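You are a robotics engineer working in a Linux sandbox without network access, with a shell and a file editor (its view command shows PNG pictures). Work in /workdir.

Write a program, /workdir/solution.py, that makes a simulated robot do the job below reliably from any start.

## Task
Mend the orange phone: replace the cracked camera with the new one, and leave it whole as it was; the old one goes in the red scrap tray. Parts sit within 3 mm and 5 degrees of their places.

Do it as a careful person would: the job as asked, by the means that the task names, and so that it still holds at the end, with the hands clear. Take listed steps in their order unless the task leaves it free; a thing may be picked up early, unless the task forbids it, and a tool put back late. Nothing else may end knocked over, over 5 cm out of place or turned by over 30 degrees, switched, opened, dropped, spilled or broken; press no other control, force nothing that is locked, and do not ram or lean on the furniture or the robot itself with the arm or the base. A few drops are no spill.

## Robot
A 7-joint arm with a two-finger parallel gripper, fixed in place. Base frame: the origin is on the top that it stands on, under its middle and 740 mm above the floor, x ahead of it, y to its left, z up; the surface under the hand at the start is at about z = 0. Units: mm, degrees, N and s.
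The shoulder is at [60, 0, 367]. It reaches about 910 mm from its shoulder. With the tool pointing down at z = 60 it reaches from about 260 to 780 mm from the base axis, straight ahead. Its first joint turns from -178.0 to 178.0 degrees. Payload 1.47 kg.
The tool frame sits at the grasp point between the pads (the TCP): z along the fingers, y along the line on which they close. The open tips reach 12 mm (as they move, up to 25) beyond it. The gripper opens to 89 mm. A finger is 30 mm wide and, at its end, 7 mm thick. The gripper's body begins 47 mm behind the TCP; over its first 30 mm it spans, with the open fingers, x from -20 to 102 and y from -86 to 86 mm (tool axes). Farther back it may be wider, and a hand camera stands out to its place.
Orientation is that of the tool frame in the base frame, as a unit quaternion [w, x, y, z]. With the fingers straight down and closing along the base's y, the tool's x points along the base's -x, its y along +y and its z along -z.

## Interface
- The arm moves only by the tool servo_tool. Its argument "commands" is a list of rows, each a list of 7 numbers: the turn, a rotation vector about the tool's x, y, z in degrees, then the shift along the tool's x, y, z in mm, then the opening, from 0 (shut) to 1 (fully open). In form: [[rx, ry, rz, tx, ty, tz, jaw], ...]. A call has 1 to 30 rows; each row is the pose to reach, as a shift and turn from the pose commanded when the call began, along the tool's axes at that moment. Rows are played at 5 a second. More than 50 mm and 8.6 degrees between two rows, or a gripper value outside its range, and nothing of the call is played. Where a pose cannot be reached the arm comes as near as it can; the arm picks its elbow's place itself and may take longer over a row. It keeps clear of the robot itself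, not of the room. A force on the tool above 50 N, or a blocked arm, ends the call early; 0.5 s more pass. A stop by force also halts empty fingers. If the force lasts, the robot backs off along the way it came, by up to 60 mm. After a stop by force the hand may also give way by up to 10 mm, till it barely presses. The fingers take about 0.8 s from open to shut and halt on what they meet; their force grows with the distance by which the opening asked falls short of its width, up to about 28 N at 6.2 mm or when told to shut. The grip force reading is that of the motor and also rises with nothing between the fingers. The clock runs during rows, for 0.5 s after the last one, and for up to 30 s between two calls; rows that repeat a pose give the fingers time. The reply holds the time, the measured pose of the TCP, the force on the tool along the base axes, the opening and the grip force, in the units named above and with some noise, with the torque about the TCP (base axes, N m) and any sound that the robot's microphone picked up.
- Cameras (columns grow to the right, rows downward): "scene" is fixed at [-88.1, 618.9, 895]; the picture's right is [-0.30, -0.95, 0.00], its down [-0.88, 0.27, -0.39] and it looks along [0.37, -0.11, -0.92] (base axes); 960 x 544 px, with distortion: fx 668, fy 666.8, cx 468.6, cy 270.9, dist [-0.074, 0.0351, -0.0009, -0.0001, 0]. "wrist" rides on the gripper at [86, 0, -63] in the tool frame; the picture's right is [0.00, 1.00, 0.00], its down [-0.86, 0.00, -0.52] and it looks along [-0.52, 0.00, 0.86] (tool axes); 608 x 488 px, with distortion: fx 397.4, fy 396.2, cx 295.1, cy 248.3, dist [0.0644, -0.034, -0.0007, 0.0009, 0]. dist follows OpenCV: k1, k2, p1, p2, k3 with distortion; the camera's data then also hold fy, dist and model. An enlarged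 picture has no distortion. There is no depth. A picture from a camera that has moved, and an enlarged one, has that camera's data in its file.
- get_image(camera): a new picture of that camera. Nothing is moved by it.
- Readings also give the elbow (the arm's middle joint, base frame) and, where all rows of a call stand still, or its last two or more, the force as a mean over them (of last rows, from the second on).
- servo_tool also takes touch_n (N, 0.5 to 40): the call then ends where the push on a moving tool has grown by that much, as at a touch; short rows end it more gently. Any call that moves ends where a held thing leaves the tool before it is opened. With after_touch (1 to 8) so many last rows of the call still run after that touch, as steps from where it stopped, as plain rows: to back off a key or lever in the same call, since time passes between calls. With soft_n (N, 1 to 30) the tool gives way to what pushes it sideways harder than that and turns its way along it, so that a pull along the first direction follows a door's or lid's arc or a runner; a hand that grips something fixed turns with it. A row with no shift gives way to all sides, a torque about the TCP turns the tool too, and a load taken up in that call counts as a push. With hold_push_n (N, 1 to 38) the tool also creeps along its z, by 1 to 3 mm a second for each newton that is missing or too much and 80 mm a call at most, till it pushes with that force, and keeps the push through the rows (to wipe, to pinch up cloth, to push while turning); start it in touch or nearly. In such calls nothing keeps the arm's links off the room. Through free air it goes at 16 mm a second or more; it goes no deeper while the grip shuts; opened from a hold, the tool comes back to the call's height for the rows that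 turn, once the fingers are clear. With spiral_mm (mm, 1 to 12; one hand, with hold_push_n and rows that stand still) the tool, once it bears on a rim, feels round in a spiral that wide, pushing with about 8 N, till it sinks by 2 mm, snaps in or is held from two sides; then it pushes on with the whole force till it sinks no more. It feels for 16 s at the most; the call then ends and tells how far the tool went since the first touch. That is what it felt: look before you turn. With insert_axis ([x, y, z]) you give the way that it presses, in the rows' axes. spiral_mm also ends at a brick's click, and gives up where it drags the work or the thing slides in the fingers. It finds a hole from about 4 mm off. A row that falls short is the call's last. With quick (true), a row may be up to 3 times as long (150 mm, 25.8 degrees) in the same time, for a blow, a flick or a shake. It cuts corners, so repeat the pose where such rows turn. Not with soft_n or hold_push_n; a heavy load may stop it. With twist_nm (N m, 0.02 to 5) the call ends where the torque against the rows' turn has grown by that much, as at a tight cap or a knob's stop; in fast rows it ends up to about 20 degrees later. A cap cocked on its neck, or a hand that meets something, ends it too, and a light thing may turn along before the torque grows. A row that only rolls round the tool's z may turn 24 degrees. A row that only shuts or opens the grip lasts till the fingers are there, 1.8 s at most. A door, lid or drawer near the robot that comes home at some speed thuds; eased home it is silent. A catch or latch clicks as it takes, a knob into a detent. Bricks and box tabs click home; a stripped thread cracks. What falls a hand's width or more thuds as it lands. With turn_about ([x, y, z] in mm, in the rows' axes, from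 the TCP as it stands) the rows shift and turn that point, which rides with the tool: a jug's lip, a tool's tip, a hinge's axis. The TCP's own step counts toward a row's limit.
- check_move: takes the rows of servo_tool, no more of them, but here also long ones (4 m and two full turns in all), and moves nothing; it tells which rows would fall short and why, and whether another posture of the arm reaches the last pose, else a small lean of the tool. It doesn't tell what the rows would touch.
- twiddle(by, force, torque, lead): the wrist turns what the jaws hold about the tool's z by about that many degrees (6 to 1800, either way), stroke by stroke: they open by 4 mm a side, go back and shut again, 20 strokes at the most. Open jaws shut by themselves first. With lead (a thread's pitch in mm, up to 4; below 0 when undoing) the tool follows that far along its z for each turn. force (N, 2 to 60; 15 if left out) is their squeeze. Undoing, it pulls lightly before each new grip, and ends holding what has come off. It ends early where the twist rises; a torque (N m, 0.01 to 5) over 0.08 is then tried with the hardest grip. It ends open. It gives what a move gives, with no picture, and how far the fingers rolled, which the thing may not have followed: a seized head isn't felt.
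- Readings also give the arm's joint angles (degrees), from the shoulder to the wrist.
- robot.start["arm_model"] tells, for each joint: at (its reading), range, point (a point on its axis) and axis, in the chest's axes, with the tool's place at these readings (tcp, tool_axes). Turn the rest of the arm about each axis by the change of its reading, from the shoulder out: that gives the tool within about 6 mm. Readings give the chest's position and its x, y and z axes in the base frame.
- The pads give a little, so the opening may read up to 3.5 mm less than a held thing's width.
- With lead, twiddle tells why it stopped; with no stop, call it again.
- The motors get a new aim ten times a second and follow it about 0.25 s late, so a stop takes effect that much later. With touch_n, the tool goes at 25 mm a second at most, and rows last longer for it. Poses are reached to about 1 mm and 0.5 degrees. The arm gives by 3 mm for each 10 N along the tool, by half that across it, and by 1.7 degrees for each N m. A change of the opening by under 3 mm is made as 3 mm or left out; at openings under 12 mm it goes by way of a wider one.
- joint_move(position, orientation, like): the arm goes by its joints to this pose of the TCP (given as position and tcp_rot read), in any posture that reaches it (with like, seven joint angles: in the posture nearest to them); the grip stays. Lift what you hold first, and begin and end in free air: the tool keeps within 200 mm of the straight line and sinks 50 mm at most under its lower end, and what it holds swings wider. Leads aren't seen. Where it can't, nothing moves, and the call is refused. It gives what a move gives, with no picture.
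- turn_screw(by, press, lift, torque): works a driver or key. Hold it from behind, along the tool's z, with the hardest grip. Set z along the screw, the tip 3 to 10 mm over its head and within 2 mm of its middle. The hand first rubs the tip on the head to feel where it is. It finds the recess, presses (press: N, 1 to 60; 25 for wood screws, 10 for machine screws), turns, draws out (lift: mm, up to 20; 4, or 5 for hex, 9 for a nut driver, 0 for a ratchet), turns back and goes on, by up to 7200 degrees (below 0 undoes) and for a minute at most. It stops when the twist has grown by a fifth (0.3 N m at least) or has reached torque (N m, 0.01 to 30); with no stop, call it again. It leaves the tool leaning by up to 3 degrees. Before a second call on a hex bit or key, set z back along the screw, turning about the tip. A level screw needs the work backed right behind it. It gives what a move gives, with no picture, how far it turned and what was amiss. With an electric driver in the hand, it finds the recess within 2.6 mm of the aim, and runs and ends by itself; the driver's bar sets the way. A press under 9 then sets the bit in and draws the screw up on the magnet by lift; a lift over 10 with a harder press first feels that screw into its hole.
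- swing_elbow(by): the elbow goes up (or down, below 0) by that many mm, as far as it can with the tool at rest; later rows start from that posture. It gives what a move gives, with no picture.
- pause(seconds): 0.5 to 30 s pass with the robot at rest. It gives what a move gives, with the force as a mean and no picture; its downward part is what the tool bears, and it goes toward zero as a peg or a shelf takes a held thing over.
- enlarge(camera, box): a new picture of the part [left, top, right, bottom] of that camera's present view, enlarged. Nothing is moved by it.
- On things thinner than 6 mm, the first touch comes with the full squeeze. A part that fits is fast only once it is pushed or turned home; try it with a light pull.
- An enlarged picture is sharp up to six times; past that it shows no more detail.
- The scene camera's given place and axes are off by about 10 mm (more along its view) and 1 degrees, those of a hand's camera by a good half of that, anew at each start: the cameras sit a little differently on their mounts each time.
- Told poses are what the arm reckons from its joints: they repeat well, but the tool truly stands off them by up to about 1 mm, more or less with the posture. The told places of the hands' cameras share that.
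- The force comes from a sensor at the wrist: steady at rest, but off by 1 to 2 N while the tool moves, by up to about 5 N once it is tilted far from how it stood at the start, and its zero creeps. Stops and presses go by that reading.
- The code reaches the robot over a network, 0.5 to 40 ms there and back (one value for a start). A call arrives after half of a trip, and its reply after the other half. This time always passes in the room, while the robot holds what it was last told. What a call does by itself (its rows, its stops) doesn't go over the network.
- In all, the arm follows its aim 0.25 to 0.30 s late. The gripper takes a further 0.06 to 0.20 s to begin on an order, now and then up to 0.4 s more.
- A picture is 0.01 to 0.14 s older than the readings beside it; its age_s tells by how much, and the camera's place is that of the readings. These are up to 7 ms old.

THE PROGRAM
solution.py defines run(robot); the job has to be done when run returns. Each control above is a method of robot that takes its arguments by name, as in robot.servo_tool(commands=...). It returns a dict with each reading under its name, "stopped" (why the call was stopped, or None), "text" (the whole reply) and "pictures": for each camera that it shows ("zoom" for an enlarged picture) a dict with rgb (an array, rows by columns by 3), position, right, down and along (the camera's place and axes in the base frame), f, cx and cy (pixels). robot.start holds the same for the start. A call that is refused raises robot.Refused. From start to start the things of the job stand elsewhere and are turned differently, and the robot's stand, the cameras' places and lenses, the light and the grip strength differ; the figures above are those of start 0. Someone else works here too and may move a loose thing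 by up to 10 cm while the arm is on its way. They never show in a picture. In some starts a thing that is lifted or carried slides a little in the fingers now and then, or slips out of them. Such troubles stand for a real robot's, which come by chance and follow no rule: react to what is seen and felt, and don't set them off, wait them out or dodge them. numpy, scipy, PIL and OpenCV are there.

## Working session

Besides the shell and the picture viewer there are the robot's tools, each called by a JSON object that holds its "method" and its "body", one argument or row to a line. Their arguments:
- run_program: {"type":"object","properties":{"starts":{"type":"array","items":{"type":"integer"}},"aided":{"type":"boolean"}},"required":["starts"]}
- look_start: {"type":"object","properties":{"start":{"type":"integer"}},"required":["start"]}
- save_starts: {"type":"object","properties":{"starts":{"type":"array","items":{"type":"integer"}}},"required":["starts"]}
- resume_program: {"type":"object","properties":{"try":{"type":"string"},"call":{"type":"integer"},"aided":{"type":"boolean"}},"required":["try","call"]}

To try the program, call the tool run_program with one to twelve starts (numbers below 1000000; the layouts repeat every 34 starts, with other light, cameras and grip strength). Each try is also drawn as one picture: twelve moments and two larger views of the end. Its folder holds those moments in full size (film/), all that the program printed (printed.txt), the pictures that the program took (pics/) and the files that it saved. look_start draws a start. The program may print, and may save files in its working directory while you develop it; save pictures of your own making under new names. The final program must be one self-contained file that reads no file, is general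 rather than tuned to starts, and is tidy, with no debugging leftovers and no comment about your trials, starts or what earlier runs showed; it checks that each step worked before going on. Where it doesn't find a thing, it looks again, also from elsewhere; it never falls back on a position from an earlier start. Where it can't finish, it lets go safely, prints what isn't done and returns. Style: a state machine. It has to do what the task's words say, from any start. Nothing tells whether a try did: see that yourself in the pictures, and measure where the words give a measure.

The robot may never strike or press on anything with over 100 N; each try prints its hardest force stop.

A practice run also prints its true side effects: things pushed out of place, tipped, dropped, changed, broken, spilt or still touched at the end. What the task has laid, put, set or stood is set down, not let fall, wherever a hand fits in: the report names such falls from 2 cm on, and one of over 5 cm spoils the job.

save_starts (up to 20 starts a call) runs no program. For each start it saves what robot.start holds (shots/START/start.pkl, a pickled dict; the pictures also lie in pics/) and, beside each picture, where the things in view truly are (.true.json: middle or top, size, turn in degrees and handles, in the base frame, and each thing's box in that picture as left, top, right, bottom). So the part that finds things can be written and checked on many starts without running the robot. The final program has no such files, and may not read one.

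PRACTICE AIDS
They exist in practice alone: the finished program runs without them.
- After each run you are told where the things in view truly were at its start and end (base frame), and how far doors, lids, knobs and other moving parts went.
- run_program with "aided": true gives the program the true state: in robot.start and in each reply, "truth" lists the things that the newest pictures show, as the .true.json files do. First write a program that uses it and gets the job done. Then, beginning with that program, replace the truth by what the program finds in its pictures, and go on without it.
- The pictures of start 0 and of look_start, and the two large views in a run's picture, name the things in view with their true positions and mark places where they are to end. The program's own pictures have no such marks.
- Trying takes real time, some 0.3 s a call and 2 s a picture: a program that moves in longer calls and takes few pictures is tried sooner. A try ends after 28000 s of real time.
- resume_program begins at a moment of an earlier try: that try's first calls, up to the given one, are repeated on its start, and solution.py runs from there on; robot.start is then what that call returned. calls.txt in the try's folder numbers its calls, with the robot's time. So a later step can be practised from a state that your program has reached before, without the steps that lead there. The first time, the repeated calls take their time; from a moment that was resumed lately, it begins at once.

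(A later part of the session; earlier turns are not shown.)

```bash
cd /workdir && python3 - <<'E'
from PIL import Image, ImageDraw
ss=list(range(21,30))
m=Image.new('RGB',(3*640,3*520))
for k,s in enumerate(ss):
    im=Image.open(f'runs/075_start{s}/film.png').convert('RGB').crop((700,600,1220,1000)).resize((640,492),Image.LANCZOS)
    ImageDraw.Draw(im).text((15,3),f'start {s}',fill=(255,255,0))
    m.paste(im,((k%3)*640,(k//3)*520))
m.save('/tmp/ends.png')
E
sed -n 1150,1755p solution.py
```

```text
    def drag_part(self):
        """Where the fingers have no room round a part, they rest on it and slide it into the open."""
        part = self.part
        top = part.place[:3, 3] + (0, 0, (part.length - part.thickness) * (part.attitude == "standing"))
        foot = apply(part.place, patch(0.8 * part.length, 0.8 * part.width, z=1 - part.thickness))
        start, way = self.plan_drag(top, foot, 58, self.bench.blocks(self.others()))
        self.drag(start, way)
        part.place = moved(part.place, way)
        return self.choose_step

    # ------------------------------------------------------------ states: putting a part somewhere

    def lay_aside(self):
        part = self.part
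        if part.attitude == "standing":
            stances = [(0, 55), (30, 55), (-30, 55)]
        else:
            heading = part.heading if part.is_camera else yaw_of(inverse(self.hold))
            stances = [(heading, self.lean_of_hold()), (heading + 180, self.lean_of_hold())]
        spots = self.free_spots()
        goal = self.first_clear((self.resting_pose(spot, *stance) for stance in stances for spot in spots), 6)
        if goal is None:
            raise Trouble(f"there is no room for the {part.name}")
        self.set_down(goal)
        return self.choose_step

    def scrap(self):
        tray = self.bench.tray
        spots = apply(tray, [(x, y, -TRAY_DEPTH) for x, y in ((-8, 0), (-8, 15), (-8, -15), (8, 0))])
        outward = self.hand.bearing(tray) - yaw_of(self.hand.frame)
        stances = [(heading, 0) for heading in (90, 135, 180, 45)] + [(outward, lean) for lean in (12, 22, 32, 42)]
        goal = self.first_clear((self.resting_pose(spot, *stance) for stance in stances for spot in spots), 5)
        if goal is None:
            raise Trouble("the scrap tray is out of reach")
        self.carry_over(goal)
        seen = find_tray([self.eyes.look()], Grid.around(tray[:2, 3], 130, 1.5))
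        if seen is None:
            raise Trouble("the scrap tray has moved")
        if np.linalg.norm(seen[:2, 3] - tray[:2, 3]) > 8:
            self.bench.tray = seen
            return self.scrap
        self.set_down(goal)
        return self.choose_step

    def stand_on_edge(self):
        """The first half of turning the camera over, on top of the phone, where the hand can lie almost level."""
        part, hand = self.part, self.hand
        poses = (self.resting_pose((x, 0, self.phone_top()), heading, lean)
                 for heading in (0, -20, 15) for lean in (80, 76) for x in (-20, -5))
        goal = self.first_clear(poses, 2, over=PHONE.pose[:3, 3] + (0, 0, 2))
        if goal is None:
            raise Trouble(f"there is no room to turn the {part.name} over")
        self.set_down(goal)
        part.attitude = "standing"
        hand.rise(TRAVEL_HEIGHT + 30)
        hand.go(hand_pose(*hand.pose[:3, 3], yaw_of(goal)))
        self.straighten()
        self.grip(part.place, part.grasp(part.place, offset=CORNER_OFFSET), part.width + 8)
        return self.lay_aside

    def seat(self):
        part, hand = self.part, self.hand
        self.sight_jig(part.heading)
        self.carry_over(part.seat @ inverse(self.hold))
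        if self.is_squashed():
            self.let_spring_back()
        for twist in (0, 0.6, -0.6):
            self.measure_hold(part.slack)
            if not self.is_held_square():
                return self.lay_aside
            if self.insert(part.seat @ flat(0, 0, 0, twist) @ inverse(self.hold)):
                self.press()
                self.release()
                return self.check_seat if hand.snapped() else self.press_from_above
            self.carry_over(part.seat @ inverse(self.hold))
        raise Trouble(f"the {part.name} does not go in")

    def press_from_above(self):
        part, hand = self.part, self.hand
        hand.set_opening(0)
        hand.go(part.seat @ hand_pose(0, 0, tip_depth(0) + 8, part.heading), 10)
        if hand.touch_down(8 + 2) and hand.height < part.seat[2, 3] + tip_depth(0) + part.seat_gap + 1:
            self.press()
        hand.shift((0, 0, 20), 5)
        return self.check_seat

    def check_seat(self):
        part = self.part
        self.hand.opening = min(part.width + 30, OPEN)
        self.approach(moved(part.grasp(part.seat), (0, 0, HOVER)))
        pose, share = self.refit(part.seat, part.slack)
        part.seated = share > 0.5 and self.is_at_seat(pose)
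        if not part.seated:
            part.place = pose
            raise Trouble(f"the {part.name} does not sit right")
        if part.length > 30:
            self.follow_phone(pose)
        return self.choose_step

    def final_check(self):
        self.locate()
        self.scrapped = self.bench.in_tray(self.old.place[:3, 3])
        if not self.scrapped:
            return self.choose_step
        self.overview(0)
        return None

    # ------------------------------------------------------------ handling a part

    def holding(self):
        """The fingers' width tells, save with a squashed part, which has to be seen."""
        part, hand = self.part, self.hand
        if self.hold is None or hand.opening != part.squeeze:
            return False
        if not self.is_squashed():
            return hand.width > 3.5
        view = self.eyes.look()
        top = view.tool @ flat(27, 0, self.hold[2, 3])
        beside = np.vstack([patch(14, 1, y=side * (hand.width / 2 + 3)) for side in (-1, 1)])
        between = patch(14, hand.width - 6)
        return share_of(part.colour, view, top, between) > 0.8 and share_of(part.colour, view, top, beside) < 0.3

    def shown_width(self):
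        """How wide a squashed part shows in front of the fingers; less, once it has slid down between them."""
        view = self.eyes.look()
        across = np.array(list(product((28, 34, 40), np.arange(-26, 26, 0.2), (self.hold[2, 3],))))
        return min(52 * share_of(self.part.colour, view, view.tool, across), self.hand.width)

    def is_squashed(self):
        return self.part.squeeze > 0 and self.hand.width < self.part.width - 4

    def let_spring_back(self):
        """The rubber case takes its shape again close above the phone; it is lowered slowly while it does."""
        part, hand = self.part, self.hand
        depth = tip_depth(hand.width)
        hand.go(moved(part.seat @ inverse(self.hold), (0, 0, part.entry + 2)), 1)
        hand.close(part.squeeze)
        self.hold = moved(self.hold, (0, 0, tip_depth(hand.width) - depth))
        if self.is_squashed():
            raise Trouble(f"the {part.name} has lost its shape")

    def lean_of_hold(self):
        """The hand's lean at which the part lies level."""
        return float(np.degrees(np.arcsin(self.hold[0, 2])))

    def is_held_square(self):
        """Whether the part lies in the fingers so that they fit into the phone with it."""
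        part = self.part
        off = inverse(self.hold @ part.grasp(np.eye(4)))
        along, deep = (3, 1.3) if part.is_camera else (6, 5)
        return (part.attitude == "up" and abs(off[0, 3]) < along and abs(off[2, 3]) < deep
                and np.linalg.norm(turn_of(off)) < 6)

    def is_at_seat(self, pose):
        off = apply(inverse(self.part.seat) @ pose, self.part.corners()) - self.part.corners()
        return np.abs(off[:, :2]).max() < 3.5 and np.abs(off[:, 2]).max() < 2.2

    def follow_phone(self, pose):
        """The phone has some play in its jig: moves the outer parts' seats along with the part just fitted."""
        before = self.part.seat
        drift = flat(*pose[:2, 3], 0, yaw_of(pose)) @ inverse(flat(*before[:2, 3], 0, yaw_of(before)))
        for part in self.layers[:self.layers.index(self.part) + 1]:
            part.seat = drift @ part.seat

    def sight_jig(self, heading=180.0):
        """The told pose of the tool strays with the arm's posture: fits the frame to the jig's screws anew."""
        if self.hold is None:
            self.approach(hand_pose(*(8 * direction(heading)), TRAVEL_HEIGHT + 20, heading))
        else:
            self.carry_over(hand_pose(*(8 * direction(heading)), CARRY_HEIGHT, heading))
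        self.hand.rest(1)
        drift = jig_drift(self.eyes.look())
        if drift is not None:
            self.hand.frame = self.hand.frame @ drift

    def refit(self, guess, slack, reach=4.0):
        """Takes a close look at the part; gives its pose and the share of its edges that were found."""
        part = self.part
        self.hand.rest(1)
        view = self.eyes.look_at(guess, part.length + 24, part.width + 24)
        best, best_share = guess, 0.0
        for slide in (0, -4, 4, -8, 8):
            pose, share = fit([view], part.face, moved(guess, slide * view.tool[:3, 0]), slack, reach, 0.4)
            if share > best_share:
                best, best_share = pose, share
            if share > 0.75:
                break
        return best, best_share

    def measure_hold(self, slack):
        pose, share = self.refit(self.hand.pose @ self.hold, slack)
        if share < 0.5 or not self.holding():
            raise Trouble(f"the {self.part.name} does not show in the fingers")
        self.hold = inverse(self.hand.pose) @ pose

    def grip(self, place, goal, opening):
        part, hand = self.part, self.hand
        hand.opening = opening
        self.approach(moved(goal, (0, 0, HOVER)))
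        if part.is_flat:
            seen, share = self.refit(place, (4, 4, 0.01 if part.seated else part.slack[2], 0.01, 0.01, 4))
            if share < 0.5:
                raise Trouble(f"the {part.name} is not where it was")
            place, goal = seen, seen @ inverse(place) @ goal
        hand.go(moved(goal, (0, 0, part.thickness + 5 if part.is_flat else 16)), 10)
        doubt = part.is_camera * (1.7 if JIG.beside(place[:3, 3]) < 15 else 4.5)
        if hand.sink(moved(goal, (0, 0, -doubt - TIP_GAP * part.is_camera)), 3):
            early = hand.height + TIP_GAP - goal[2, 3]
            if early > 4.4:
                raise Trouble(f"a finger met something beside the {part.name}")
            if early < 1.2:
                hand.shift((0, 0, TIP_GAP))
                place = moved(place, (0, 0, early * part.is_camera))
        hand.close(part.squeeze)
        self.hold = inverse(hand.pose) @ place
        if not self.holding() or hand.width > max(opening - 3, 19):
            raise Trouble(f"the fingers missed the {part.name}")

    def lift(self):
        """Lifts the part a little; if it slides in the fingers, it is put back at once."""
        before = self.shown_width() if self.is_squashed() else None
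        self.hand.shift((0, 0, 8), 2)
        if not self.holding():
            raise Trouble(f"the {self.part.name} slipped")
        if before is not None and self.shown_width() < before - 2.3:
            self.hand.touch_down(8, 3)
            self.release()
            raise Trouble(f"the {self.part.name} slid in the fingers")

    def insert(self, home):
        """Lowers the part into its place, feeling round for it if need be; true if it is ready to be pressed home."""
        hand = self.hand
        hand.go(moved(home, (0, 0, self.part.entry + 2)), 5)
        hand.settle(moved(home, (0, 0, self.part.entry + 2)), 0.3, 4)
        hand.sounds = ""
        hand.sink(moved(home, (0, 0, -2)))
        if hand.height > home[2, 3] + self.part.seat_gap and self.holding():
            hand.rest(3, hold_push_n=6, spiral_mm=3)
            hand.unload()
        if not self.holding():
            raise Trouble(f"the {self.part.name} slipped")
        return hand.height < home[2, 3] + self.part.seat_gap

    def press(self):
        """Presses ever harder till the part snaps home, and eases off again; the hand gives way sideways."""
        hand, force = self.hand, 2
        while force < 38 and not hand.snapped():
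            force += 6
            hand.rest(5, hold_push_n=force, soft_n=2)
        for lesser in range(force - 12, 1, -12):
            hand.rest(5, hold_push_n=lesser, soft_n=2)
        hand.unload()

    def release(self):
        part, hand = self.part, self.hand
        pose = hand.pose @ self.hold
        middle = apply(pose, part.corners()).mean(axis=0)
        top = self.support(middle) + part.thickness
        if PHONE.beside(middle) < 0:
            top = min(top, pose[2, 3])
        part.place, self.hold = flat(*middle[:2], top, yaw_of(pose)), None
        hand.set_opening(max(hand.width, part.width) + part.play, 3)
        hand.shift((0, 0, 20), 5)

    def drag(self, start, way):
        hand = self.hand
        hand.opening = 0
        self.approach(moved(start, (0, 0, 14)))
        if not hand.touch_down(18, 2):
            raise Trouble("there is nothing under the fingers to drag")
        count = int(np.linalg.norm(way) / 2)
        hand.play([np.r_[0, 0, 0, way @ hand.pose[:3, :3] * k / count] for k in range(1, count + 1)], hold_push_n=3)
        hand.unload()
        hand.shift((0, 0, 20), 5)

    def resting_pose(self, spot, heading, lean):
        """The tool's pose with the part over a spot and the lowest point of both at the spot's level."""
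        pose = hand_pose(0, 0, 0, heading, lean)
        corners = apply(pose @ self.hold, self.part.corners())
        tips = apply(pose, [(x, 0, tip_depth(self.hand.width)) for x in (-15, 15)])
        return moved(pose, np.subtract(spot, (*corners.mean(axis=0)[:2], min(corners[:, 2].min(), tips[:, 2].min()))))

    def carry_over(self, goal):
        """Carries the part, just high enough to clear the phone, until it is above a pose."""
        heading = yaw_of(goal)
        level = self.resting_pose((0, 0, CARRY_HEIGHT + 11 * self.is_squashed()), heading, 0)[2, 3]
        leaning = tilt_of(goal) < 172
        above = placed(goal, (*goal[:2, 3], max(level + 5 * leaning, goal[2, 3] + 10)))
        self.approach(hand_pose(*above[:3, 3], heading) if leaning else above, level, 20)
        if leaning:
            self.hand.go(above, 10)
        if not self.holding():
            raise Trouble(f"the {self.part.name} was lost on the way")

    def set_down(self, goal):
        hand = self.hand
        if np.linalg.norm(hand.pose[:2, 3] - goal[:2, 3]) > 3 or np.linalg.norm(hand.offset_to(goal)[:3]) > 3:
            self.carry_over(goal)
        met = hand.touch_down(hand.height - goal[2, 3] - 6, 6, 3) or hand.touch_down(18, 3)
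        if not (met and self.holding()):
            raise Trouble(f"the {self.part.name} did not come to rest")
        if hand.height > goal[2, 3] + 4.5:
            self.bench.bumps.append(Block(flat(*goal[:2, 3], TRAY_HEIGHT), self.part.length, self.part.width))
            raise Trouble(f"something lies under the {self.part.name}")
        self.release()
        self.part.astray = False

    # ------------------------------------------------------------ finding room

    def phone_top(self):
        return max([BATTERY_HEIGHT] + [part.seat[2, 3] for part in self.layers[:2] if part.seated])

    def others(self):
        """The phone and the parts, but for the one being worked on."""
< truncated lines 315-349 >
...is=1), 0))
        return [spots[k] for k in np.argsort(cost) if free[k] and (on_mat[k] or on_table[k])]

    def plan_grasp(self):
        """The grasp on a loose part that is nearest to the wanted one and leaves the fingers room, and its opening."""
        part = self.part
        wanted = CORNER_OFFSET if part.attitude in ("down", "standing") else part.pad_offset
        sides = (0, 180) if part.length > 75 or part.is_camera and not part.is_flat else (0, 90, 180, 270)
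        lifts = (0, 1.5, 3, 4.5)[:2 if part.is_flat else 4] if PHONE.beside(part.place[:3, 3]) < 0 else (0,)
        over = apply(part.place, (0, 0, 1.5 - part.thickness))
        best, best_cost = (None, None, None), np.inf
        for side, skew in product(sides, (0, 12, -12, 24, -24, 38, -38) if part.is_camera else (0,)):
            span = part.span(side)
            opening = np.abs(direction(skew)).sum() * span + part.play + (1.5 if part.is_flat else 4)
            stances = [(offset, 0) for offset in (wanted, *np.linspace(-1, 1, 13) * (8 + 0.4 * part.span(side + 90)))]
            stances += [(way * CORNER_OFFSET, way * lean) for way in (1, -1) for lean in (6, 10, 14, 18, 24)]
            options = list(product(stances, lifts))
            poses = [moved(part.grasp(part.place, side + skew, *stance), (0, 0, lift)) for stance, lift in options]
            rooms = np.where(self.clearance(poses, span - 1, over) > 0, self.clearance(poses, opening, over), 0)
            for ((offset, lean), lift), pose, room in zip(options, poses, rooms):
                cost = (abs(offset - wanted) / 3 + (skew / 12) ** 2 + abs(lean) / 2 + 3 * lift + 2 * max(4 - room, 0)
                        + abs(wrap(yaw_of(pose) - part.heading)) / 200 + 20 * abs(pose[2, 1])
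                        + 2 * (side != 0 and not part.is_camera)
                        + 3 * sum(is_alike(pose, bad) for bad in part.bad_grasps))
                if cost < best_cost and room > 0 and abs(pose[2, 1]) < 0.5 and self.hand.reaches(pose):
                    best, best_cost = (pose, opening, side), cost
        pose, opening, side = best
        if part.is_camera and pose is not None:
            part.place = part.place @ flat(0, 0, 0, side)
        return pose, opening

    def plan_drag(self, top, foot, farthest, blocks):
        """A pose with the shut fingers on top of a thing, and a way that takes its foot away from these blocks."""
        ways = np.array([(*(farthest * share * direction(angle)), 0)
                         for angle in range(0, 360, 15) for share in (0.25, 0.5, 0.75, 1)])
        shares = np.linspace(0, 1, 7)[:, None]
        paths = (ways[:, None] * shares)[:, :, None] + foot
        gaps = self.bench.gaps(paths, self.others() + blocks).min(axis=2)
        apart = np.min([block.beside(paths) if block.pose[2, 3] > foot[:, 2].min() else block.gap(paths)
                        for block in blocks], axis=0).min(axis=2)
        gains = np.minimum(apart[:, -1], 30) - apart[:, 0] - 0.05 * np.linalg.norm(ways, axis=1)
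        open_ways = (gaps.min(axis=1) > np.minimum(gaps[:, 0], 2) - 1) & (gains > 2)
        poses = [hand_pose(*top + (0, 0, tip_depth(0)), heading) @ flat(x, y, 0)
                 for x, y in product((0, -6, 6, -11, 11), (0, -4, 4)) for heading in range(30, 331, 15)]
        for way in ways[open_ways][np.argsort(-gains[open_ways])]:
            rooms = np.min([self.clearance([moved(pose, by) for pose in poses], 0) for by in shares * way], axis=0)
            for k in np.argsort(-np.minimum(rooms, 3), kind="stable"):
                if rooms[k] > 1 and self.hand.reaches(poses[k]) and self.hand.reaches(moved(poses[k], way)):
                    return poses[k], way
        raise Trouble(f"the fingers have no room round the {self.part.name}")

    def approach(self, goal, level=TRAVEL_HEIGHT, step=40.0):
        """Goes to a pose by way of a level; a turn that has no room on the way is made over the jig."""
        hand = self.hand
        above = moved(goal, (0, 0, max(level - goal[2, 3], 0)))
        if self.hold is not None:
            hand.rise(level, 3)
        if np.linalg.norm(hand.pose[:2, 3] - goal[:2, 3]) > 8 or np.linalg.norm(hand.offset_to(goal)[:3]) > 8:
            hand.rise(level, step / 3)
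            if self.bench is not None and self.bench.clearance(hand.route(above, 15), hand.opening, []).min() < 3:
                for pose in (hand.pose, above):
                    hand.travel(placed(pose, (-40, 0, pose[2, 3])), step)
            hand.travel(above, step)
        if np.linalg.norm(hand.offset_to(goal)) > 2:
            hand.go(goal, step / 3)

    def straighten(self):
        if self.hand.is_twisted():
            self.hand.rise(SAFE_HEIGHT - 100, 40)
            self.hand.unwind(hand_pose(-60, -20, SAFE_HEIGHT, 135))

    def overview(self, side):
        self.hand.rise(TRAVEL_HEIGHT)
        self.hand.opening = OPEN
        if abs(wrap(yaw_of(self.hand.pose) - 180)) > 30 or tilt_of(self.hand.pose) < 145:
            self.approach(hand_pose(-30, 0, 200, yaw_of(self.hand.pose)))
            self.straighten()
        self.approach(hand_pose(-20, 85 * side, 340, lean=25))

    def survey(self):
        views = []
        for side in (-1, 1):
            self.overview(side)
            views.append(self.eyes.look())
        if self.bench is None:
            self.bench = Bench(views)
        else:
            self.bench.update(views)
        self.sight_jig()

    # ------------------------------------------------------------ finding a loose part

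    def look_from(self, x, y, z):
        """Takes the open hand to a place near this one from which it can look down."""
        offsets = sorted(product(range(-160, 161, 20), repeat=2), key=lambda offset: np.hypot(*offset))
        for pose in (hand_pose(x + dx, y + dy, z) for dx, dy in offsets):
            if self.hand.reaches(pose) and self.bench.clearance([pose], OPEN, [])[0] > 8:
                self.hand.opening = OPEN
                self.approach(pose)
                self.hand.rest(1)
                return
        raise Trouble(f"the {self.part.name} lies out of sight")

    def locate(self):
        """Finds the loose part: where it was last seen, else all over the bench."""
        part = self.part
        inspect = self.inspect_camera if part.is_camera else self.inspect_layer
        guess, part.place = part.place, None
        if guess is not None:
            part.place = inspect(guess)
        for side in (1, -1):
            if part.place is None:
                self.overview(side)
                guesses = self.camera_guesses() if part.is_camera else self.layer_guesses()
                self.sight_jig()
                part.place = next((pose for pose in map(inspect, guesses) if pose is not None), None)
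        if part.place is None:
            raise Trouble(f"the {part.name} does not show")

    def layer_guesses(self):
        """Looks for the part lying on the bench or on the phone, or leaning on one of the phone's sides."""
        part = self.part
        step = 1.5 if part.length > 100 else 0.9
        yaws = range(0, 360, 4 if part.length > 100 else 6)
        wide, close = self.eyes.look(), self.eyes.look_at(JIG.pose, 190 + part.length, 160 + part.length)
        planes = [(wide, flat(0, 0, part.thickness + 1), Grid((-270, -330), (250, 330), step)),
                  (close, flat(0, 0, part.seat[2, 3] + 4), Grid((-100, -70), (100, 70), step))]
        planes += [(close, flat(*(np.array([72, 42]) * direction(side)), 23, side) @ rigid(turn=(0, tilt, 0)),
                    Grid((-60, -110), (75, 110), step)) for side in (0, 90, 180, 270) for tilt in (18, 38)]
        found = []
        for view, plane, grid in planes:
            for guess in search(view.within(plane), part.shape, grid, 0, yaws, 4 if view is wide else 2):
                pose, share = fit([view], part.shape, plane @ guess, (9, 9, 9, 7, 7, 9))
                if self.bench.read(self.bench.tall_gap, pose[:3, 3]) > 4:
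                    found.append((share * (0.3 + share_of(part.colour, view, pose, part.rim())), pose))
        guesses = []
        for _, pose in sorted(found, key=lambda entry: -entry[0]):
            if all(np.abs(apply(pose, part.corners()) - apply(other, part.corners())).max() > 8 for other in guesses):
                guesses.append(pose)
        return guesses[:4]

    def inspect_layer(self, guess):
        """The pose of the wanted layer if it lies near the guess; notes its attitude."""
        part = self.part
        x, y, z = guess[:3, 3]
        views = []
        for side in (-1, 1):
            self.look_from(x, y + 25 * side, z + 75 + 0.5 * part.length)
            views.append(self.eyes.look_at(guess, part.length + 50, part.width + 50))
        yaws = np.add.outer((0, 180), np.arange(-24, 25, 3)).ravel()
        grid = Grid.around((0, 0), part.shape.radius + 30, 0.5 + part.length / 250)
        best, best_share = None, 0.62
        for view in views:
            for pose in search(view.within(guess), part.shape, grid, 0, yaws, 2):
                pose, _ = fit([view], part.shape, guess @ pose, (5, 5, 5, 5, 5, 5), 4)
                for reach in (5, 2):
                    pose, share = fit(views, part.shape, pose, (5, 5, 5, 3, 3, 5), reach)
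                if share > best_share and self.is_plausible(views, pose):
                    best, best_share = pose, share
        if best is None:
            return None
        level = self.bench.level(best[:3, 3]) + part.thickness
        lies_flat = tilt_of(best) < 4.5 and abs(level - best[2, 3]) < 3
        part.attitude = "leaning" if tilt_of(best) > 12 or part.astray and not lies_flat else "up"
        return flat(*best[:2, 3], level, yaw_of(best)) if lies_flat else best

    def is_plausible(self, views, pose):
        """Whether the layer could lie in this pose, and shows its colour there."""
        part = self.part
        rim = apply(pose, part.rim())
        sunk = any(np.any((block.beside(rim) < -2) & (rim[:, 2] < block.pose[2, 3] - 1))
                   for block in [JIG] + self.others())
        lowest = apply(pose, part.corners())[:, 2].min()
        level = self.bench.level(pose[:3, 3])
        mottled = part.blank is not None and min(mottling(view, pose, part.blank) for view in views) > 0.16
        coloured = np.mean([share_of(part.colour, view, pose, part.rim()) for view in views])
        return level - 3.5 < lowest < CASE_HEIGHT + 3 and coloured > 0.65 and not (sunk or mottled)

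    def gold_patches(self, view, grid, z, gap):
        """Patches of gold of a camera's size, other than the phone's own gold and the other camera."""
        image, valid = view.plan(grid, z)
        gold = is_gold(cv2.GaussianBlur(image, (0, 0), 0.9)) & valid
        other = self.old if self.part is self.new else self.new
        place = other.seat if other.seated else other.place
        faces = [] if place is None else [Block(moved(place, (0, 0, -down)), 17, 17) for down in (0, other.thickness)]
        for block in PHONE_GOLD + faces:
            gold &= block.beside(view.slide_to(grid.points(z), block.pose[2, 3])) > 0
        return [places for places in blobs(morph(gold, cv2.MORPH_CLOSE, gap, grid), grid, 14)
                if 7 < np.ptp(places, axis=0).max() < 26]

    def camera_guesses(self):
        grid = Grid((-280, -300), (260, 320), 0.7)
        found = []
        for view in self.eyes.quarters():
            for places in self.gold_patches(view, grid, 4, 8):
                place = np.r_[places.mean(axis=0), 4]
                if self.bench.read(self.bench.tall_gap, place) < 4:
                    continue
                for block, top in ((PHONE, self.phone_top()), (JIG, SCREW_HEIGHT)):
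                    if block.beside(view.slide_to(place, top + 3)) < 0:
                        place = view.slide_to(place, top + 3)
                        break
                found.append((min(len(places) * grid.step ** 2, 120), place))
        guesses = []
        for _, place in sorted(found, key=lambda entry: -entry[0]):
            if all(np.linalg.norm(place - guess[:3, 3]) > 12 for guess in guesses):
                guesses.append(flat(*place))
        return guesses[:5]

    def inspect_camera(self, guess):
        """The pose of the wanted camera if it lies near the guess; notes its attitude."""
        part = self.part
        x, y, z = guess[:3, 3]
        views, sights = [], []
        for side in (-1, 1):
            self.look_from(x + 20, y + 45 * side, z + 150)
            view = self.eyes.look_at(guess, 56, 56)
            patches = self.gold_patches(view, Grid.around((x, y), 28, 0.25), z, 4)
            if not patches:
                return None
            centre, sides, angle = cv2.minAreaRect(patches[0].astype(np.float32))
            views.append(view)
            sights.append((np.r_[centre, z], angle + 90 * (sides[0] < sides[1]), max(sides)))
        levels = np.arange(2.0, 46.0, 0.5)
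        misses = [np.linalg.norm(views[0].slide_to(sights[0][0], level) - views[1].slide_to(sights[1][0], level))
                  for level in levels]
        z = levels[np.argmin(misses)]
        middle = np.mean([view.slide_to(sight[0], z) for view, sight in zip(views, sights)], axis=0)
        for part.attitude in ("up", "down"):
            pose = self.fit_flat_camera(views, middle)
            if pose is not None:
                cracked = all(shows_crack(view, pose) for view in views)
                return pose if part.attitude == "down" or cracked == (part is self.old) else None
        if min(misses) > 5 or min(sight[2] for sight in sights) < 9:
            return None
        propped = any(block.beside(middle) < 10 for block in self.bench.blocks(self.others()))
        part.attitude = "leaning" if propped else "standing"
        along = np.degrees(np.angle(sum(np.exp(2j * np.radians(sight[1])) for sight in sights))) / 2
        return flat(*middle[:2], self.support(middle - (0, 0, 2)) + part.thickness, along)

    def fit_flat_camera(self, views, middle):
        part = self.part
        top = self.support(middle) + part.thickness
        rim = [(a, b, 0) for a in (-5.4, 5.4) for b in (-5.4, 5.4)]
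        for level in (top, middle[2]):
            pose = search(views[0], part.face, Grid.around(middle, 11, 0.25), level, range(0, 90, 5), 1)[0]
            pose, share = fit(views, part.face, pose, (3, 3, 3, 1.5, 1.5, 9), 2)
            blank = np.mean([share_of(is_gold, view, pose, patch(6, 6)) for view in views])
            framed = np.mean([share_of(is_gold, view, pose, rim) for view in views])
            faced = blank > 0.8 if part.attitude == "down" else blank < 0.3
            if share > 0.7 and framed > 0.7 and tilt_of(pose) < 4 and faced:
                known = abs(top - pose[2, 3]) < 1.5 and PHONE.beside(middle) > 0
                return flat(*pose[:2, 3], top if known else pose[2, 3], yaw_of(pose))
        return None


def run(robot):
    Repair(robot).run()
```

View /tmp/ends.png

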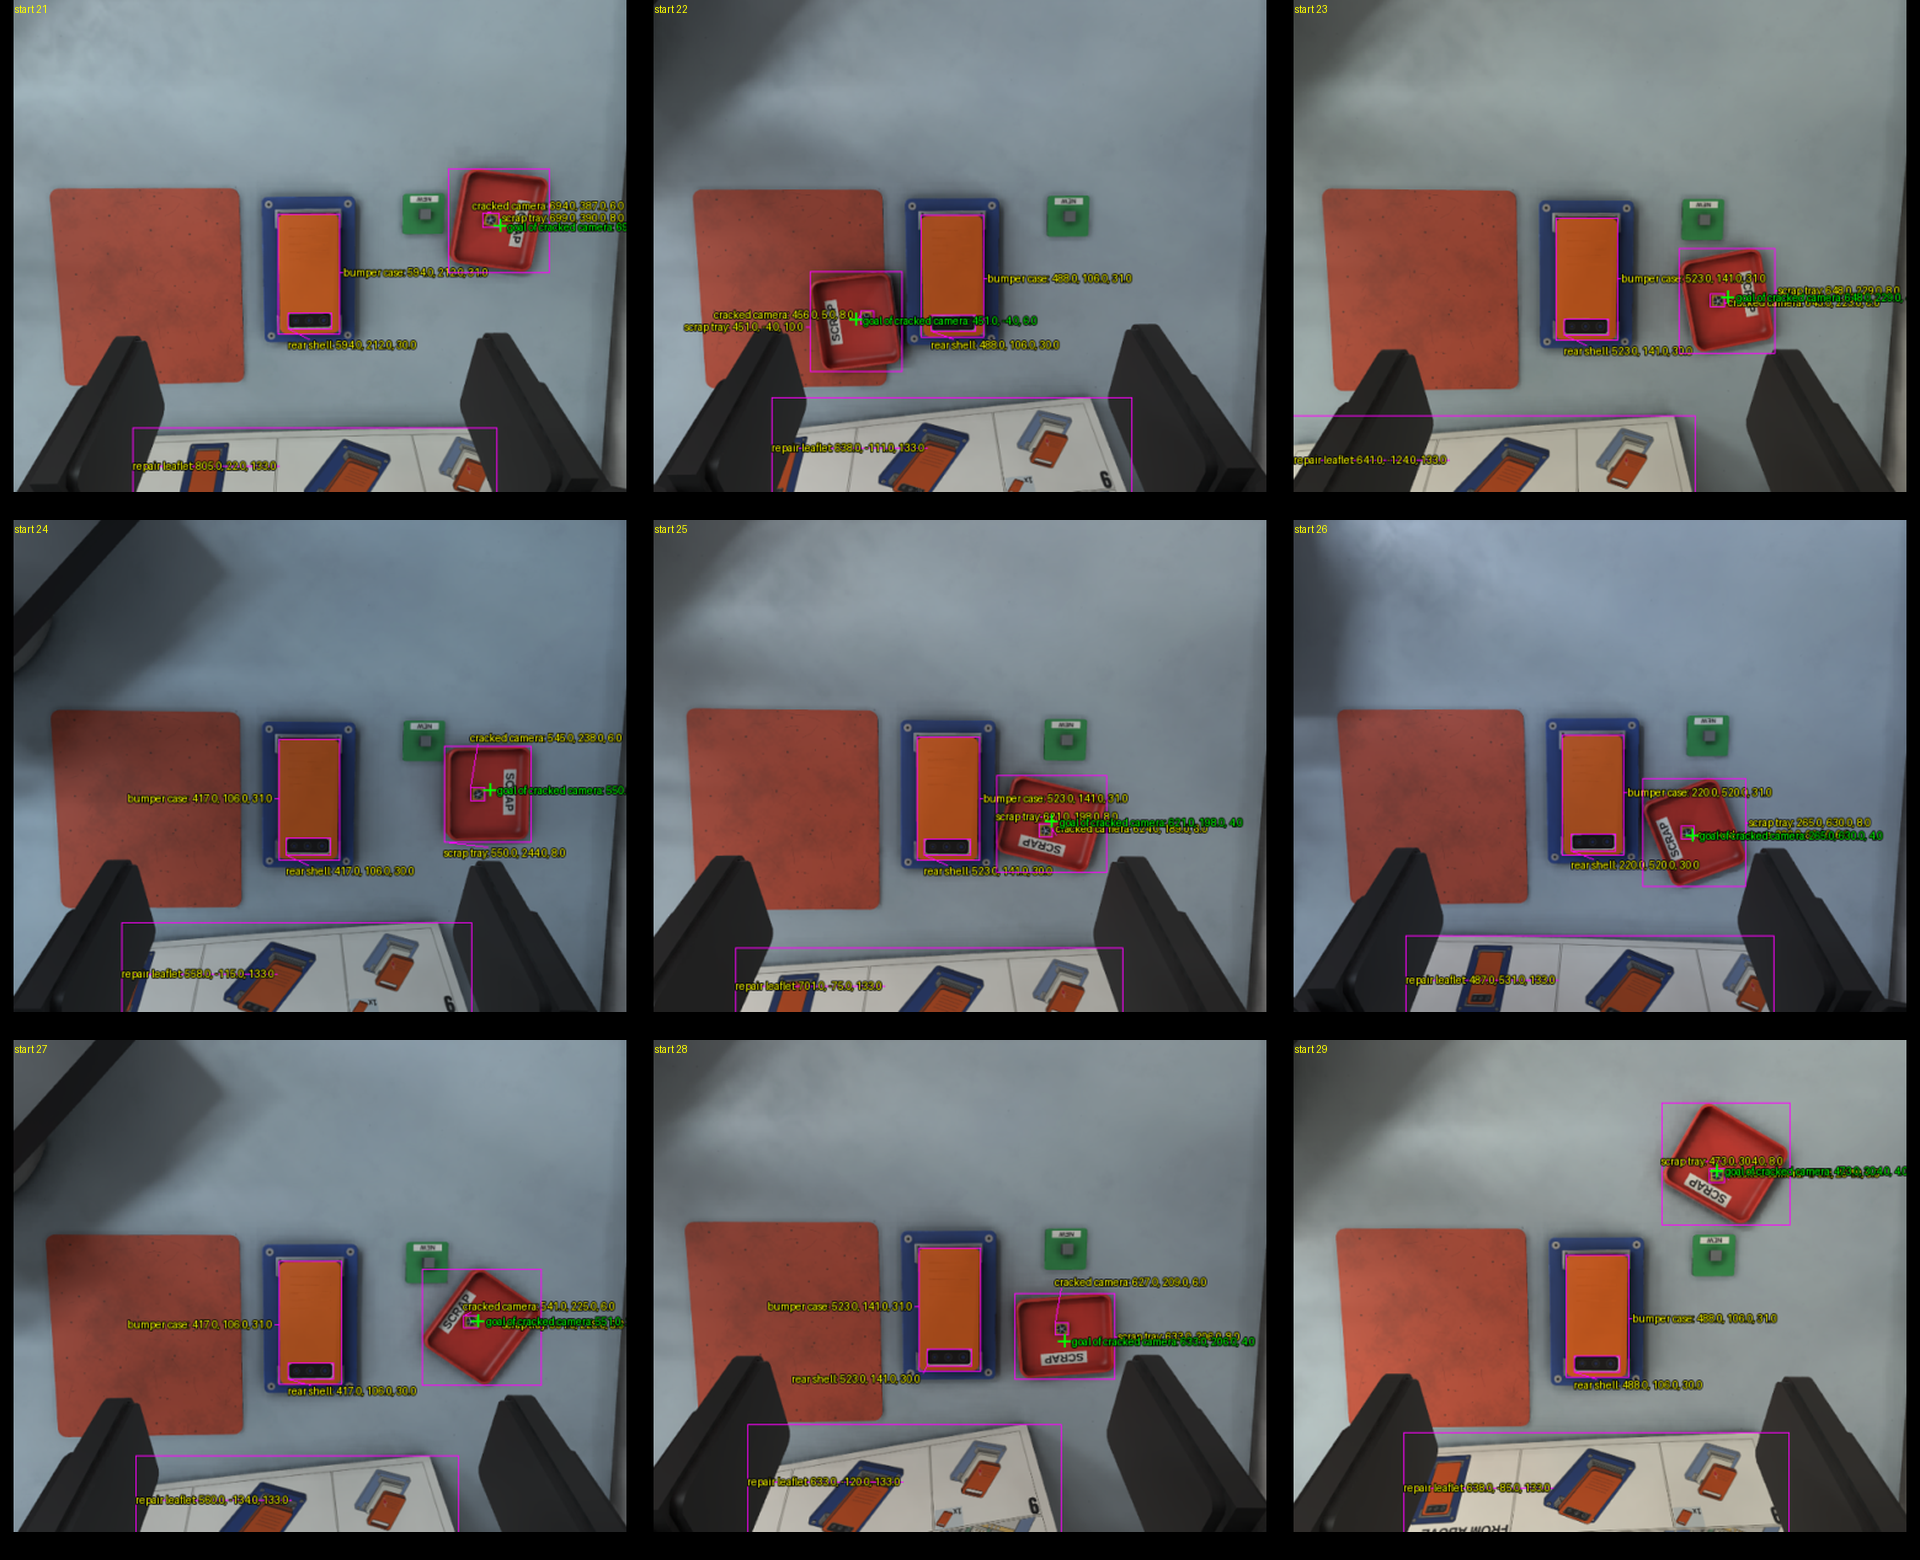

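```bash
cd /workdir && sed -n 1,12p runs/075_start22/calls.txt | cut -c1-260; echo; for s in 20 21 22 23 24 25 26 27 28 29; do echo "== $s"; grep -n -i -E "snap|pop|thud|slip|left the|crack|click" runs/075_start$s/calls.txt | cut -c1-60 | head -30 | tr '\n' ';' | cut -c1-600; echo; done; ls runs/075_start22/pics | head -20; ls runs/075_start22/pics | wc -l
```

```text
1 0.8 s servo_tool
2 0.8 s get_image
3 3.0 s joint_move
4 3.0 s get_image
5 3.1 s get_image
6 6.2 s servo_tool
7 7.0 s servo_tool
8 7.0 s get_image
9 8.6 s servo_tool
10 9.3 s servo_tool
11 9.4 s get_image
12 10.8 s servo_tool

== 20

== 21

== 22

== 23

== 24

== 25

== 26

== 27

== 28

== 29

000_scene.json
000_scene.png
000_wrist.json
000_wrist.png
002_scene.json
002_scene.png
004_wrist.json
004_wrist.png
005_wrist.json
005_wrist.png
009_wrist.json
009_wrist.png
012_wrist.json
012_wrist.png
016_wrist.json
016_wrist.png
019_wrist.json
019_wrist.png
023_wrist.json
023_wrist.png
278
```

```bash
cd /workdir && sed -n 860,1150p solution.py
```

```text
@dataclass(eq=False)
class Part:
    """A part of the phone. Its frame is that of its shape, with x toward the phone's camera end."""

    name: str
    shape: Shape
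    colour: Callable
    length: float
    width: float
    thickness: float
    seat: np.ndarray
    bite: float                 # how far the fingertips reach below the part's top
    entry: float                # how far above its seat the part is still free
    slack: tuple                # how it may have shifted and turned in the fingers
    heading: float = 180.0
    pad_offset: float = 0.0     # where the part lies along the tool's x
    play: float = 9.0           # how much wider than the part the fingers open
    loose_bite: float = None
    squeeze: float = 0.0        # the opening asked in a grip: a soft part is not squeezed flat
    blank: np.ndarray = None    # places on it of one shade, which tell it from things with a like outline
    attitude: str = "up"        # or down, leaning, standing
    seated: bool = True
    astray: bool = False        # it left the fingers and may lie in the way
    place: np.ndarray = None
    attempts: int = 0
    bad_grasps: list = field(default_factory=list)      # poses of the tool at which a grip came to nothing

    @property
    def is_camera(self):
        return self.shape is CAMERA

    @property
    def is_flat(self):
        return self.attitude in ("up", "down")

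    @property
    def seat_gap(self):
        """A part that rests higher than this over its seat has caught on a rim."""
        return 2.2 + self.entry / 10

    @property
    def face(self):
        return CAMERA_BACK if self.attitude == "down" else self.shape

    def span(self, turn):
        return self.length if round(turn / 90) % 2 else self.width

    def grasp(self, place, turn=0.0, offset=None, lean=0.0):
        """The tool's pose on the part lying at a place; no fingertip comes nearer to its floor for a lean or tilt."""
        half, depth = self.span(turn) / 2, tip_depth(self.span(turn))
        bite = self.bite if self.seated or self.loose_bite is None else self.loose_bite
        slope = np.degrees(np.arcsin((place @ flat(0, 0, 0, self.heading + turn))[2, 0]))
        pose = place @ hand_pose(0, 0, 0, self.heading + turn, lean - slope)
        pad = apply(pose, (self.pad_offset if offset is None else offset, 0, depth))
        pose = moved(pose, apply(place, (0, 0, -bite)) - pad)
        lowest = apply(pose, list(product((-15, 15), (-half, half), (depth,))))[:, 2].min()
        floor = apply(place, self.corners())[:, 2].min()
        return moved(pose, (0, 0, max(floor + self.thickness - bite - lowest, 0)))

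    def corners(self):
        return np.array(list(product((-0.5, 0.5), (-0.5, 0.5), (0, -1)))) * (self.length, self.width, self.thickness)

    def rim(self):
        """Places on the top face, just inside its edge."""
        inset = 1 + 0.08 * self.length
        places = patch(self.length - inset, self.width - inset)
        return places[np.any(np.abs(places[:, :2]) == np.abs(places[:, :2]).max(axis=0), axis=1)]

    def block(self):
        pose = self.seat if self.seated else self.place
        return Block(flat(*pose[:3, 3], yaw_of(pose)), self.length, self.width)


def camera_part(name, seated):
    return Part(name, CAMERA, is_gold, 12.8, 12.8, 4.4, flat(48.4, 15.1, 30.7), 3.5, 6, (1, 3, 0.3, 1, 0.01, 2),
                heading=90, pad_offset=-6, play=5, seated=seated)


def phone_layers():
    """What covers the camera, from the outside in."""
    return [
        Part("bumper case", CASE, is_orange, 124.6, 61.6, 11.0, flat(0, 0, CASE_HEIGHT), 9.15, 13,
             (4, 1, 2, 0.01, 2, 2), loose_bite=8.15, squeeze=44),
        Part("rear shell", SHELL, is_white, 121, 58, 9.9, flat(0, 0, 34.1), 7.2, 13, (4, 1, 2, 0.01, 2, 2)),
        Part("top shield", SHIELD, is_grey, 37.7, 54, 8.6, flat(36.7, 0, 33.0), 4.8, 11, (4, 1, 1.5, 0.01, 2, 2)),
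        Part("lens bracket", BRACKET, is_grey, 14, 48, 5.6, flat(48, 0, 32.2), 3.65, 8, (3, 1, 0.7, 0.01, 1.5, 2),
             blank=BRACKET_METAL),
    ]


# ---------------------------------------------------------------- the job

BATTERY_HEIGHT, CARRY_HEIGHT, TRAVEL_HEIGHT, SAFE_HEIGHT = 31.3, 41.0, 90.0, 370.0
CASE_CROWN = 0.5        # the case's back stands this much higher than its edges show
TIP_GAP = 0.8           # between the fingertips and what a camera lies on
CORNER_OFFSET = -11.0   # a leaning hand holds a part at the corner of its fingers
HOVER = 22.0            # the last look at a part is taken from this far above its grasp
MOST_ATTEMPTS = 14
PHONE_GOLD = [Block(flat(11.7, 0.6, 31.3), 9.5, 50), Block(flat(25.7, -12.7, 31), 11, 14),
              Block(flat(47.5, 15, 26.6), 5, 11)]      # battery label, SIM reader, contact in the socket


class Repair:
    """The state machine. Each state is a method that returns the next one, or None at the end."""

    def __init__(self, robot):
        self.robot = robot
        self.hand = Hand(robot)
        self.eyes = Eyes(self.hand)
        self.bench = None
        self.layers = phone_layers()
        self.old, self.new = camera_part("cracked camera", True), camera_part("new camera", False)
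        self.part = self.new    # the part being worked on
        self.hold = None        # its pose in the tool frame while it is gripped
        self.measured = self.new_ready = self.scrapped = self.tray_dragged = False
        self.setups = 0
        self.trouble = None

    def run(self):
        state = self.find_phone
        while state is not None:
            try:
                state = state()
            except (Trouble, self.robot.Refused) as trouble:
                self.trouble = trouble
                state = self.recover

    # ------------------------------------------------------------ states: getting one's bearings

    def find_phone(self):
        hand = self.hand
        self.setups += 1
        if self.setups > 4:
            return self.give_up
        hand.frame = np.eye(4)
        hand.climb(SAFE_HEIGHT)
        room = Grid((-900, -900), (900, 900), 3.0)
        for swing in (0, 35, -70, -35, 140):
            if swing:
                hand.travel(flat(0, 0, 0, swing) @ hand.pose)
            picture = self.robot.get_image(camera="scene")["pictures"]["scene"]
            phone = spot_phone(View(picture, camera_pose(picture)), room)
            if phone is None:
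                phone = spot_phone(self.eyes.look(), room)
            if phone is not None:
                hand.frame = flat(*phone[:2, 3], 0, yaw_of(phone))
                return self.measure_jig
        raise Trouble("the phone does not show")

    def measure_jig(self):
        hand, eyes = self.hand, self.eyes
        hand.unwind(hand_pose(-60, -20, SAFE_HEIGHT))
        grid = Grid.around((-40, 0), 170, 2.0)
        eyes.gains = eyes.gains * BENCH_COLOUR / bench_colour(*eyes.look().plan(grid, 0))
        phone = spot_phone(eyes.look(), grid)
        if phone is None:
            raise Trouble("the phone is not where it seemed to be")
        hand.frame = hand.frame @ flat(*phone[:2, 3], 0, yaw_of(phone))
        views = []
        for stop in ((0, 60, 160), (0, -60, 160), (5, 0, 125), (0, 0, 130, 135), (0, 0, 130, 90), (0, 0, 140, 50)):
            hand.travel(hand_pose(*stop))
            hand.rest(1)
            views.append(eyes.look())
        error, jig, share = calibrate(views)
        if share < 0.5:
            raise Trouble("the jig's screws could not be measured")
        eyes.error, hand.frame = eyes.error @ error, hand.frame @ jig
        return self.feel_height

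    def feel_height(self):
        """Pictures do not tell how far the fingertips are below the hand's camera; a light touch on the case does."""
        hand, eyes = self.hand, self.eyes
        self.sight_jig()
        hand.opening = 18
        level = CASE_HEIGHT + CASE_CROWN + tip_depth(hand.opening)
        self.approach(hand_pose(-8, 0, level + 10))
        if not hand.touch_down(20):
            raise Trouble("the phone was not felt")
        early = flat(0, 0, hand.height - level)
        hand.frame = hand.frame @ early
        eyes.error = inverse(early @ eyes.mount) @ eyes.mount @ eyes.error
        self.measured = True
        return self.choose_step

    # ------------------------------------------------------------ states: what comes next

    def choose_step(self):
        self.part, state = self.next_step()
        self.part.attempts += 1
        if self.part.attempts > MOST_ATTEMPTS:
            return self.give_up
        self.survey()
        return state

    def next_step(self):
        if not self.new_ready:
            return self.new, self.check_new_camera
        if self.old.seated:
            for part in self.layers + [self.old]:
                if part.seated:
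                    return part, self.pull_off
                if part.astray:
                    return part, self.fetch
        if not self.scrapped:
            return self.old, self.fetch
        for part in [self.new] + self.layers[::-1]:
            if not part.seated:
                return part, self.fetch
        return self.old, self.final_check

    def deliver(self):
        """Where the part in the hand goes."""
        part = self.part
        if part is self.old:
            return self.scrap if self.bench.tray is not None else self.lay_aside
        if part.attitude == "down" and abs(self.hold[0, 3] - CORNER_OFFSET) < 3 and abs(self.lean_of_hold()) < 3:
            return self.stand_on_edge
        return self.seat if self.scrapped and self.is_held_square() else self.lay_aside

    def recover(self):
        """Sets down what the hand still holds and takes the hand up."""
        hand = self.hand
        hand.unload()
        if self.hold is not None:
            if self.holding() and not self.part.seated:
                try:
                    self.lay_aside()
                except (Trouble, self.robot.Refused):
                    if self.holding():
                        hand.touch_down(hand.height, 3, 2)
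            if self.hold is not None:
                self.release()
                self.part.astray = True
        hand.shift((0, 0, max(TRAVEL_HEIGHT - hand.height, 10)), 15)
        return self.choose_step if self.measured else self.find_phone

    def give_up(self):
        missing = [] if self.scrapped else ["the cracked camera is not in the scrap tray"]
        missing += [f"the {part.name} is not fitted" for part in [self.new] + self.layers[::-1] if not part.seated]
        print(f"Not done: {'; '.join(missing) or 'the last check'}. The last trouble: {self.trouble}.")
        self.hand.shift((0, 0, max(200 - self.hand.height, 0)))
        return None

    # ------------------------------------------------------------ states: taking a part

    def check_new_camera(self):
        self.locate()
        self.new_ready = self.new.attitude == "up"
        return self.choose_step if self.new_ready else self.pick_up

    def pull_off(self):
        part, hand = self.part, self.hand
        hand.sounds = ""
        self.grip(part.seat, part.grasp(part.seat), part.width + part.play)
        self.measure_hold(part.slack[:3] + (0.01, 0.01, 2))
        part.seat = hand.pose @ self.hold
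        hand.shift((0, 0, CARRY_HEIGHT + part.thickness - part.seat[2, 3]), 2)
        part.seated = not (self.holding() or hand.heard("pop"))
        if not self.holding():
            raise Trouble(f"the {part.name} slipped")
        return self.deliver

    def fetch(self):
        self.locate()
        if self.part is self.old and self.bench.in_tray(self.old.place[:3, 3]):
            self.scrapped = True
            return self.choose_step
        return self.pick_up

    def pick_up(self):
        part = self.part
        grasp, opening = self.plan_grasp()
        if (grasp is None or part.bad_grasps) and not self.tray_dragged and self.bench.is_beside_tray(part.block()):
            return self.drag_tray
        if grasp is None:
            return self.drag_part
        part.bad_grasps.append(grasp)
        self.grip(part.place, grasp, opening)
        self.lift()
        part.bad_grasps.clear()
        return self.deliver

    def drag_tray(self):
        """The scrap tray hems the part in: it is slid a little way off, once."""
        tray, self.bench.tray, self.tray_dragged = self.bench.tray, None, True
        foot = apply(tray, np.column_stack([1.04 * TRAY.places[::2], np.full(len(TRAY.places[::2]), -TRAY_DEPTH)]))
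        self.drag(*self.plan_drag(apply(tray, (0, 0, -TRAY_DEPTH)), foot, 36, [self.part.block()]))
        self.part.bad_grasps.clear()
        return self.choose_step

    def drag_part(self):
```

```bash
cd /workdir && for s in 20 21 22 23 24 25 26 27 28 29; do echo -n "$s: "; ls runs/075_start$s/pics/*zoom*.png | wc -l; done
python3 - <<'E'
import glob,os
from PIL import Image, ImageDraw
for s in (22,24,20):
    fs=sorted(glob.glob(f'/workdir/runs/075_start{s}/pics/*zoom*.png'),key=lambda f:int(os.path.basename(f).split('_')[0]))
    cols=10; w,h=200,160
    m=Image.new('RGB',(cols*w,((len(fs)+cols-1)//cols)*h))
    for k,f in enumerate(fs):
        im=Image.open(f).convert('RGB').resize((w,h),Image.LANCZOS)
        ImageDraw.Draw(im).text((2,2),os.path.basename(f).split('_')[0],fill=(255,255,0))
        m.paste(im,((k%cols)*w,(k//cols)*h))
    m.save(f'/tmp/z{s}.png')
E
```

```text
20: 45
21: 45
22: 58
23: 48
24: 51
25: 47
26: 45
27: 46
28: 45
29: 45
```

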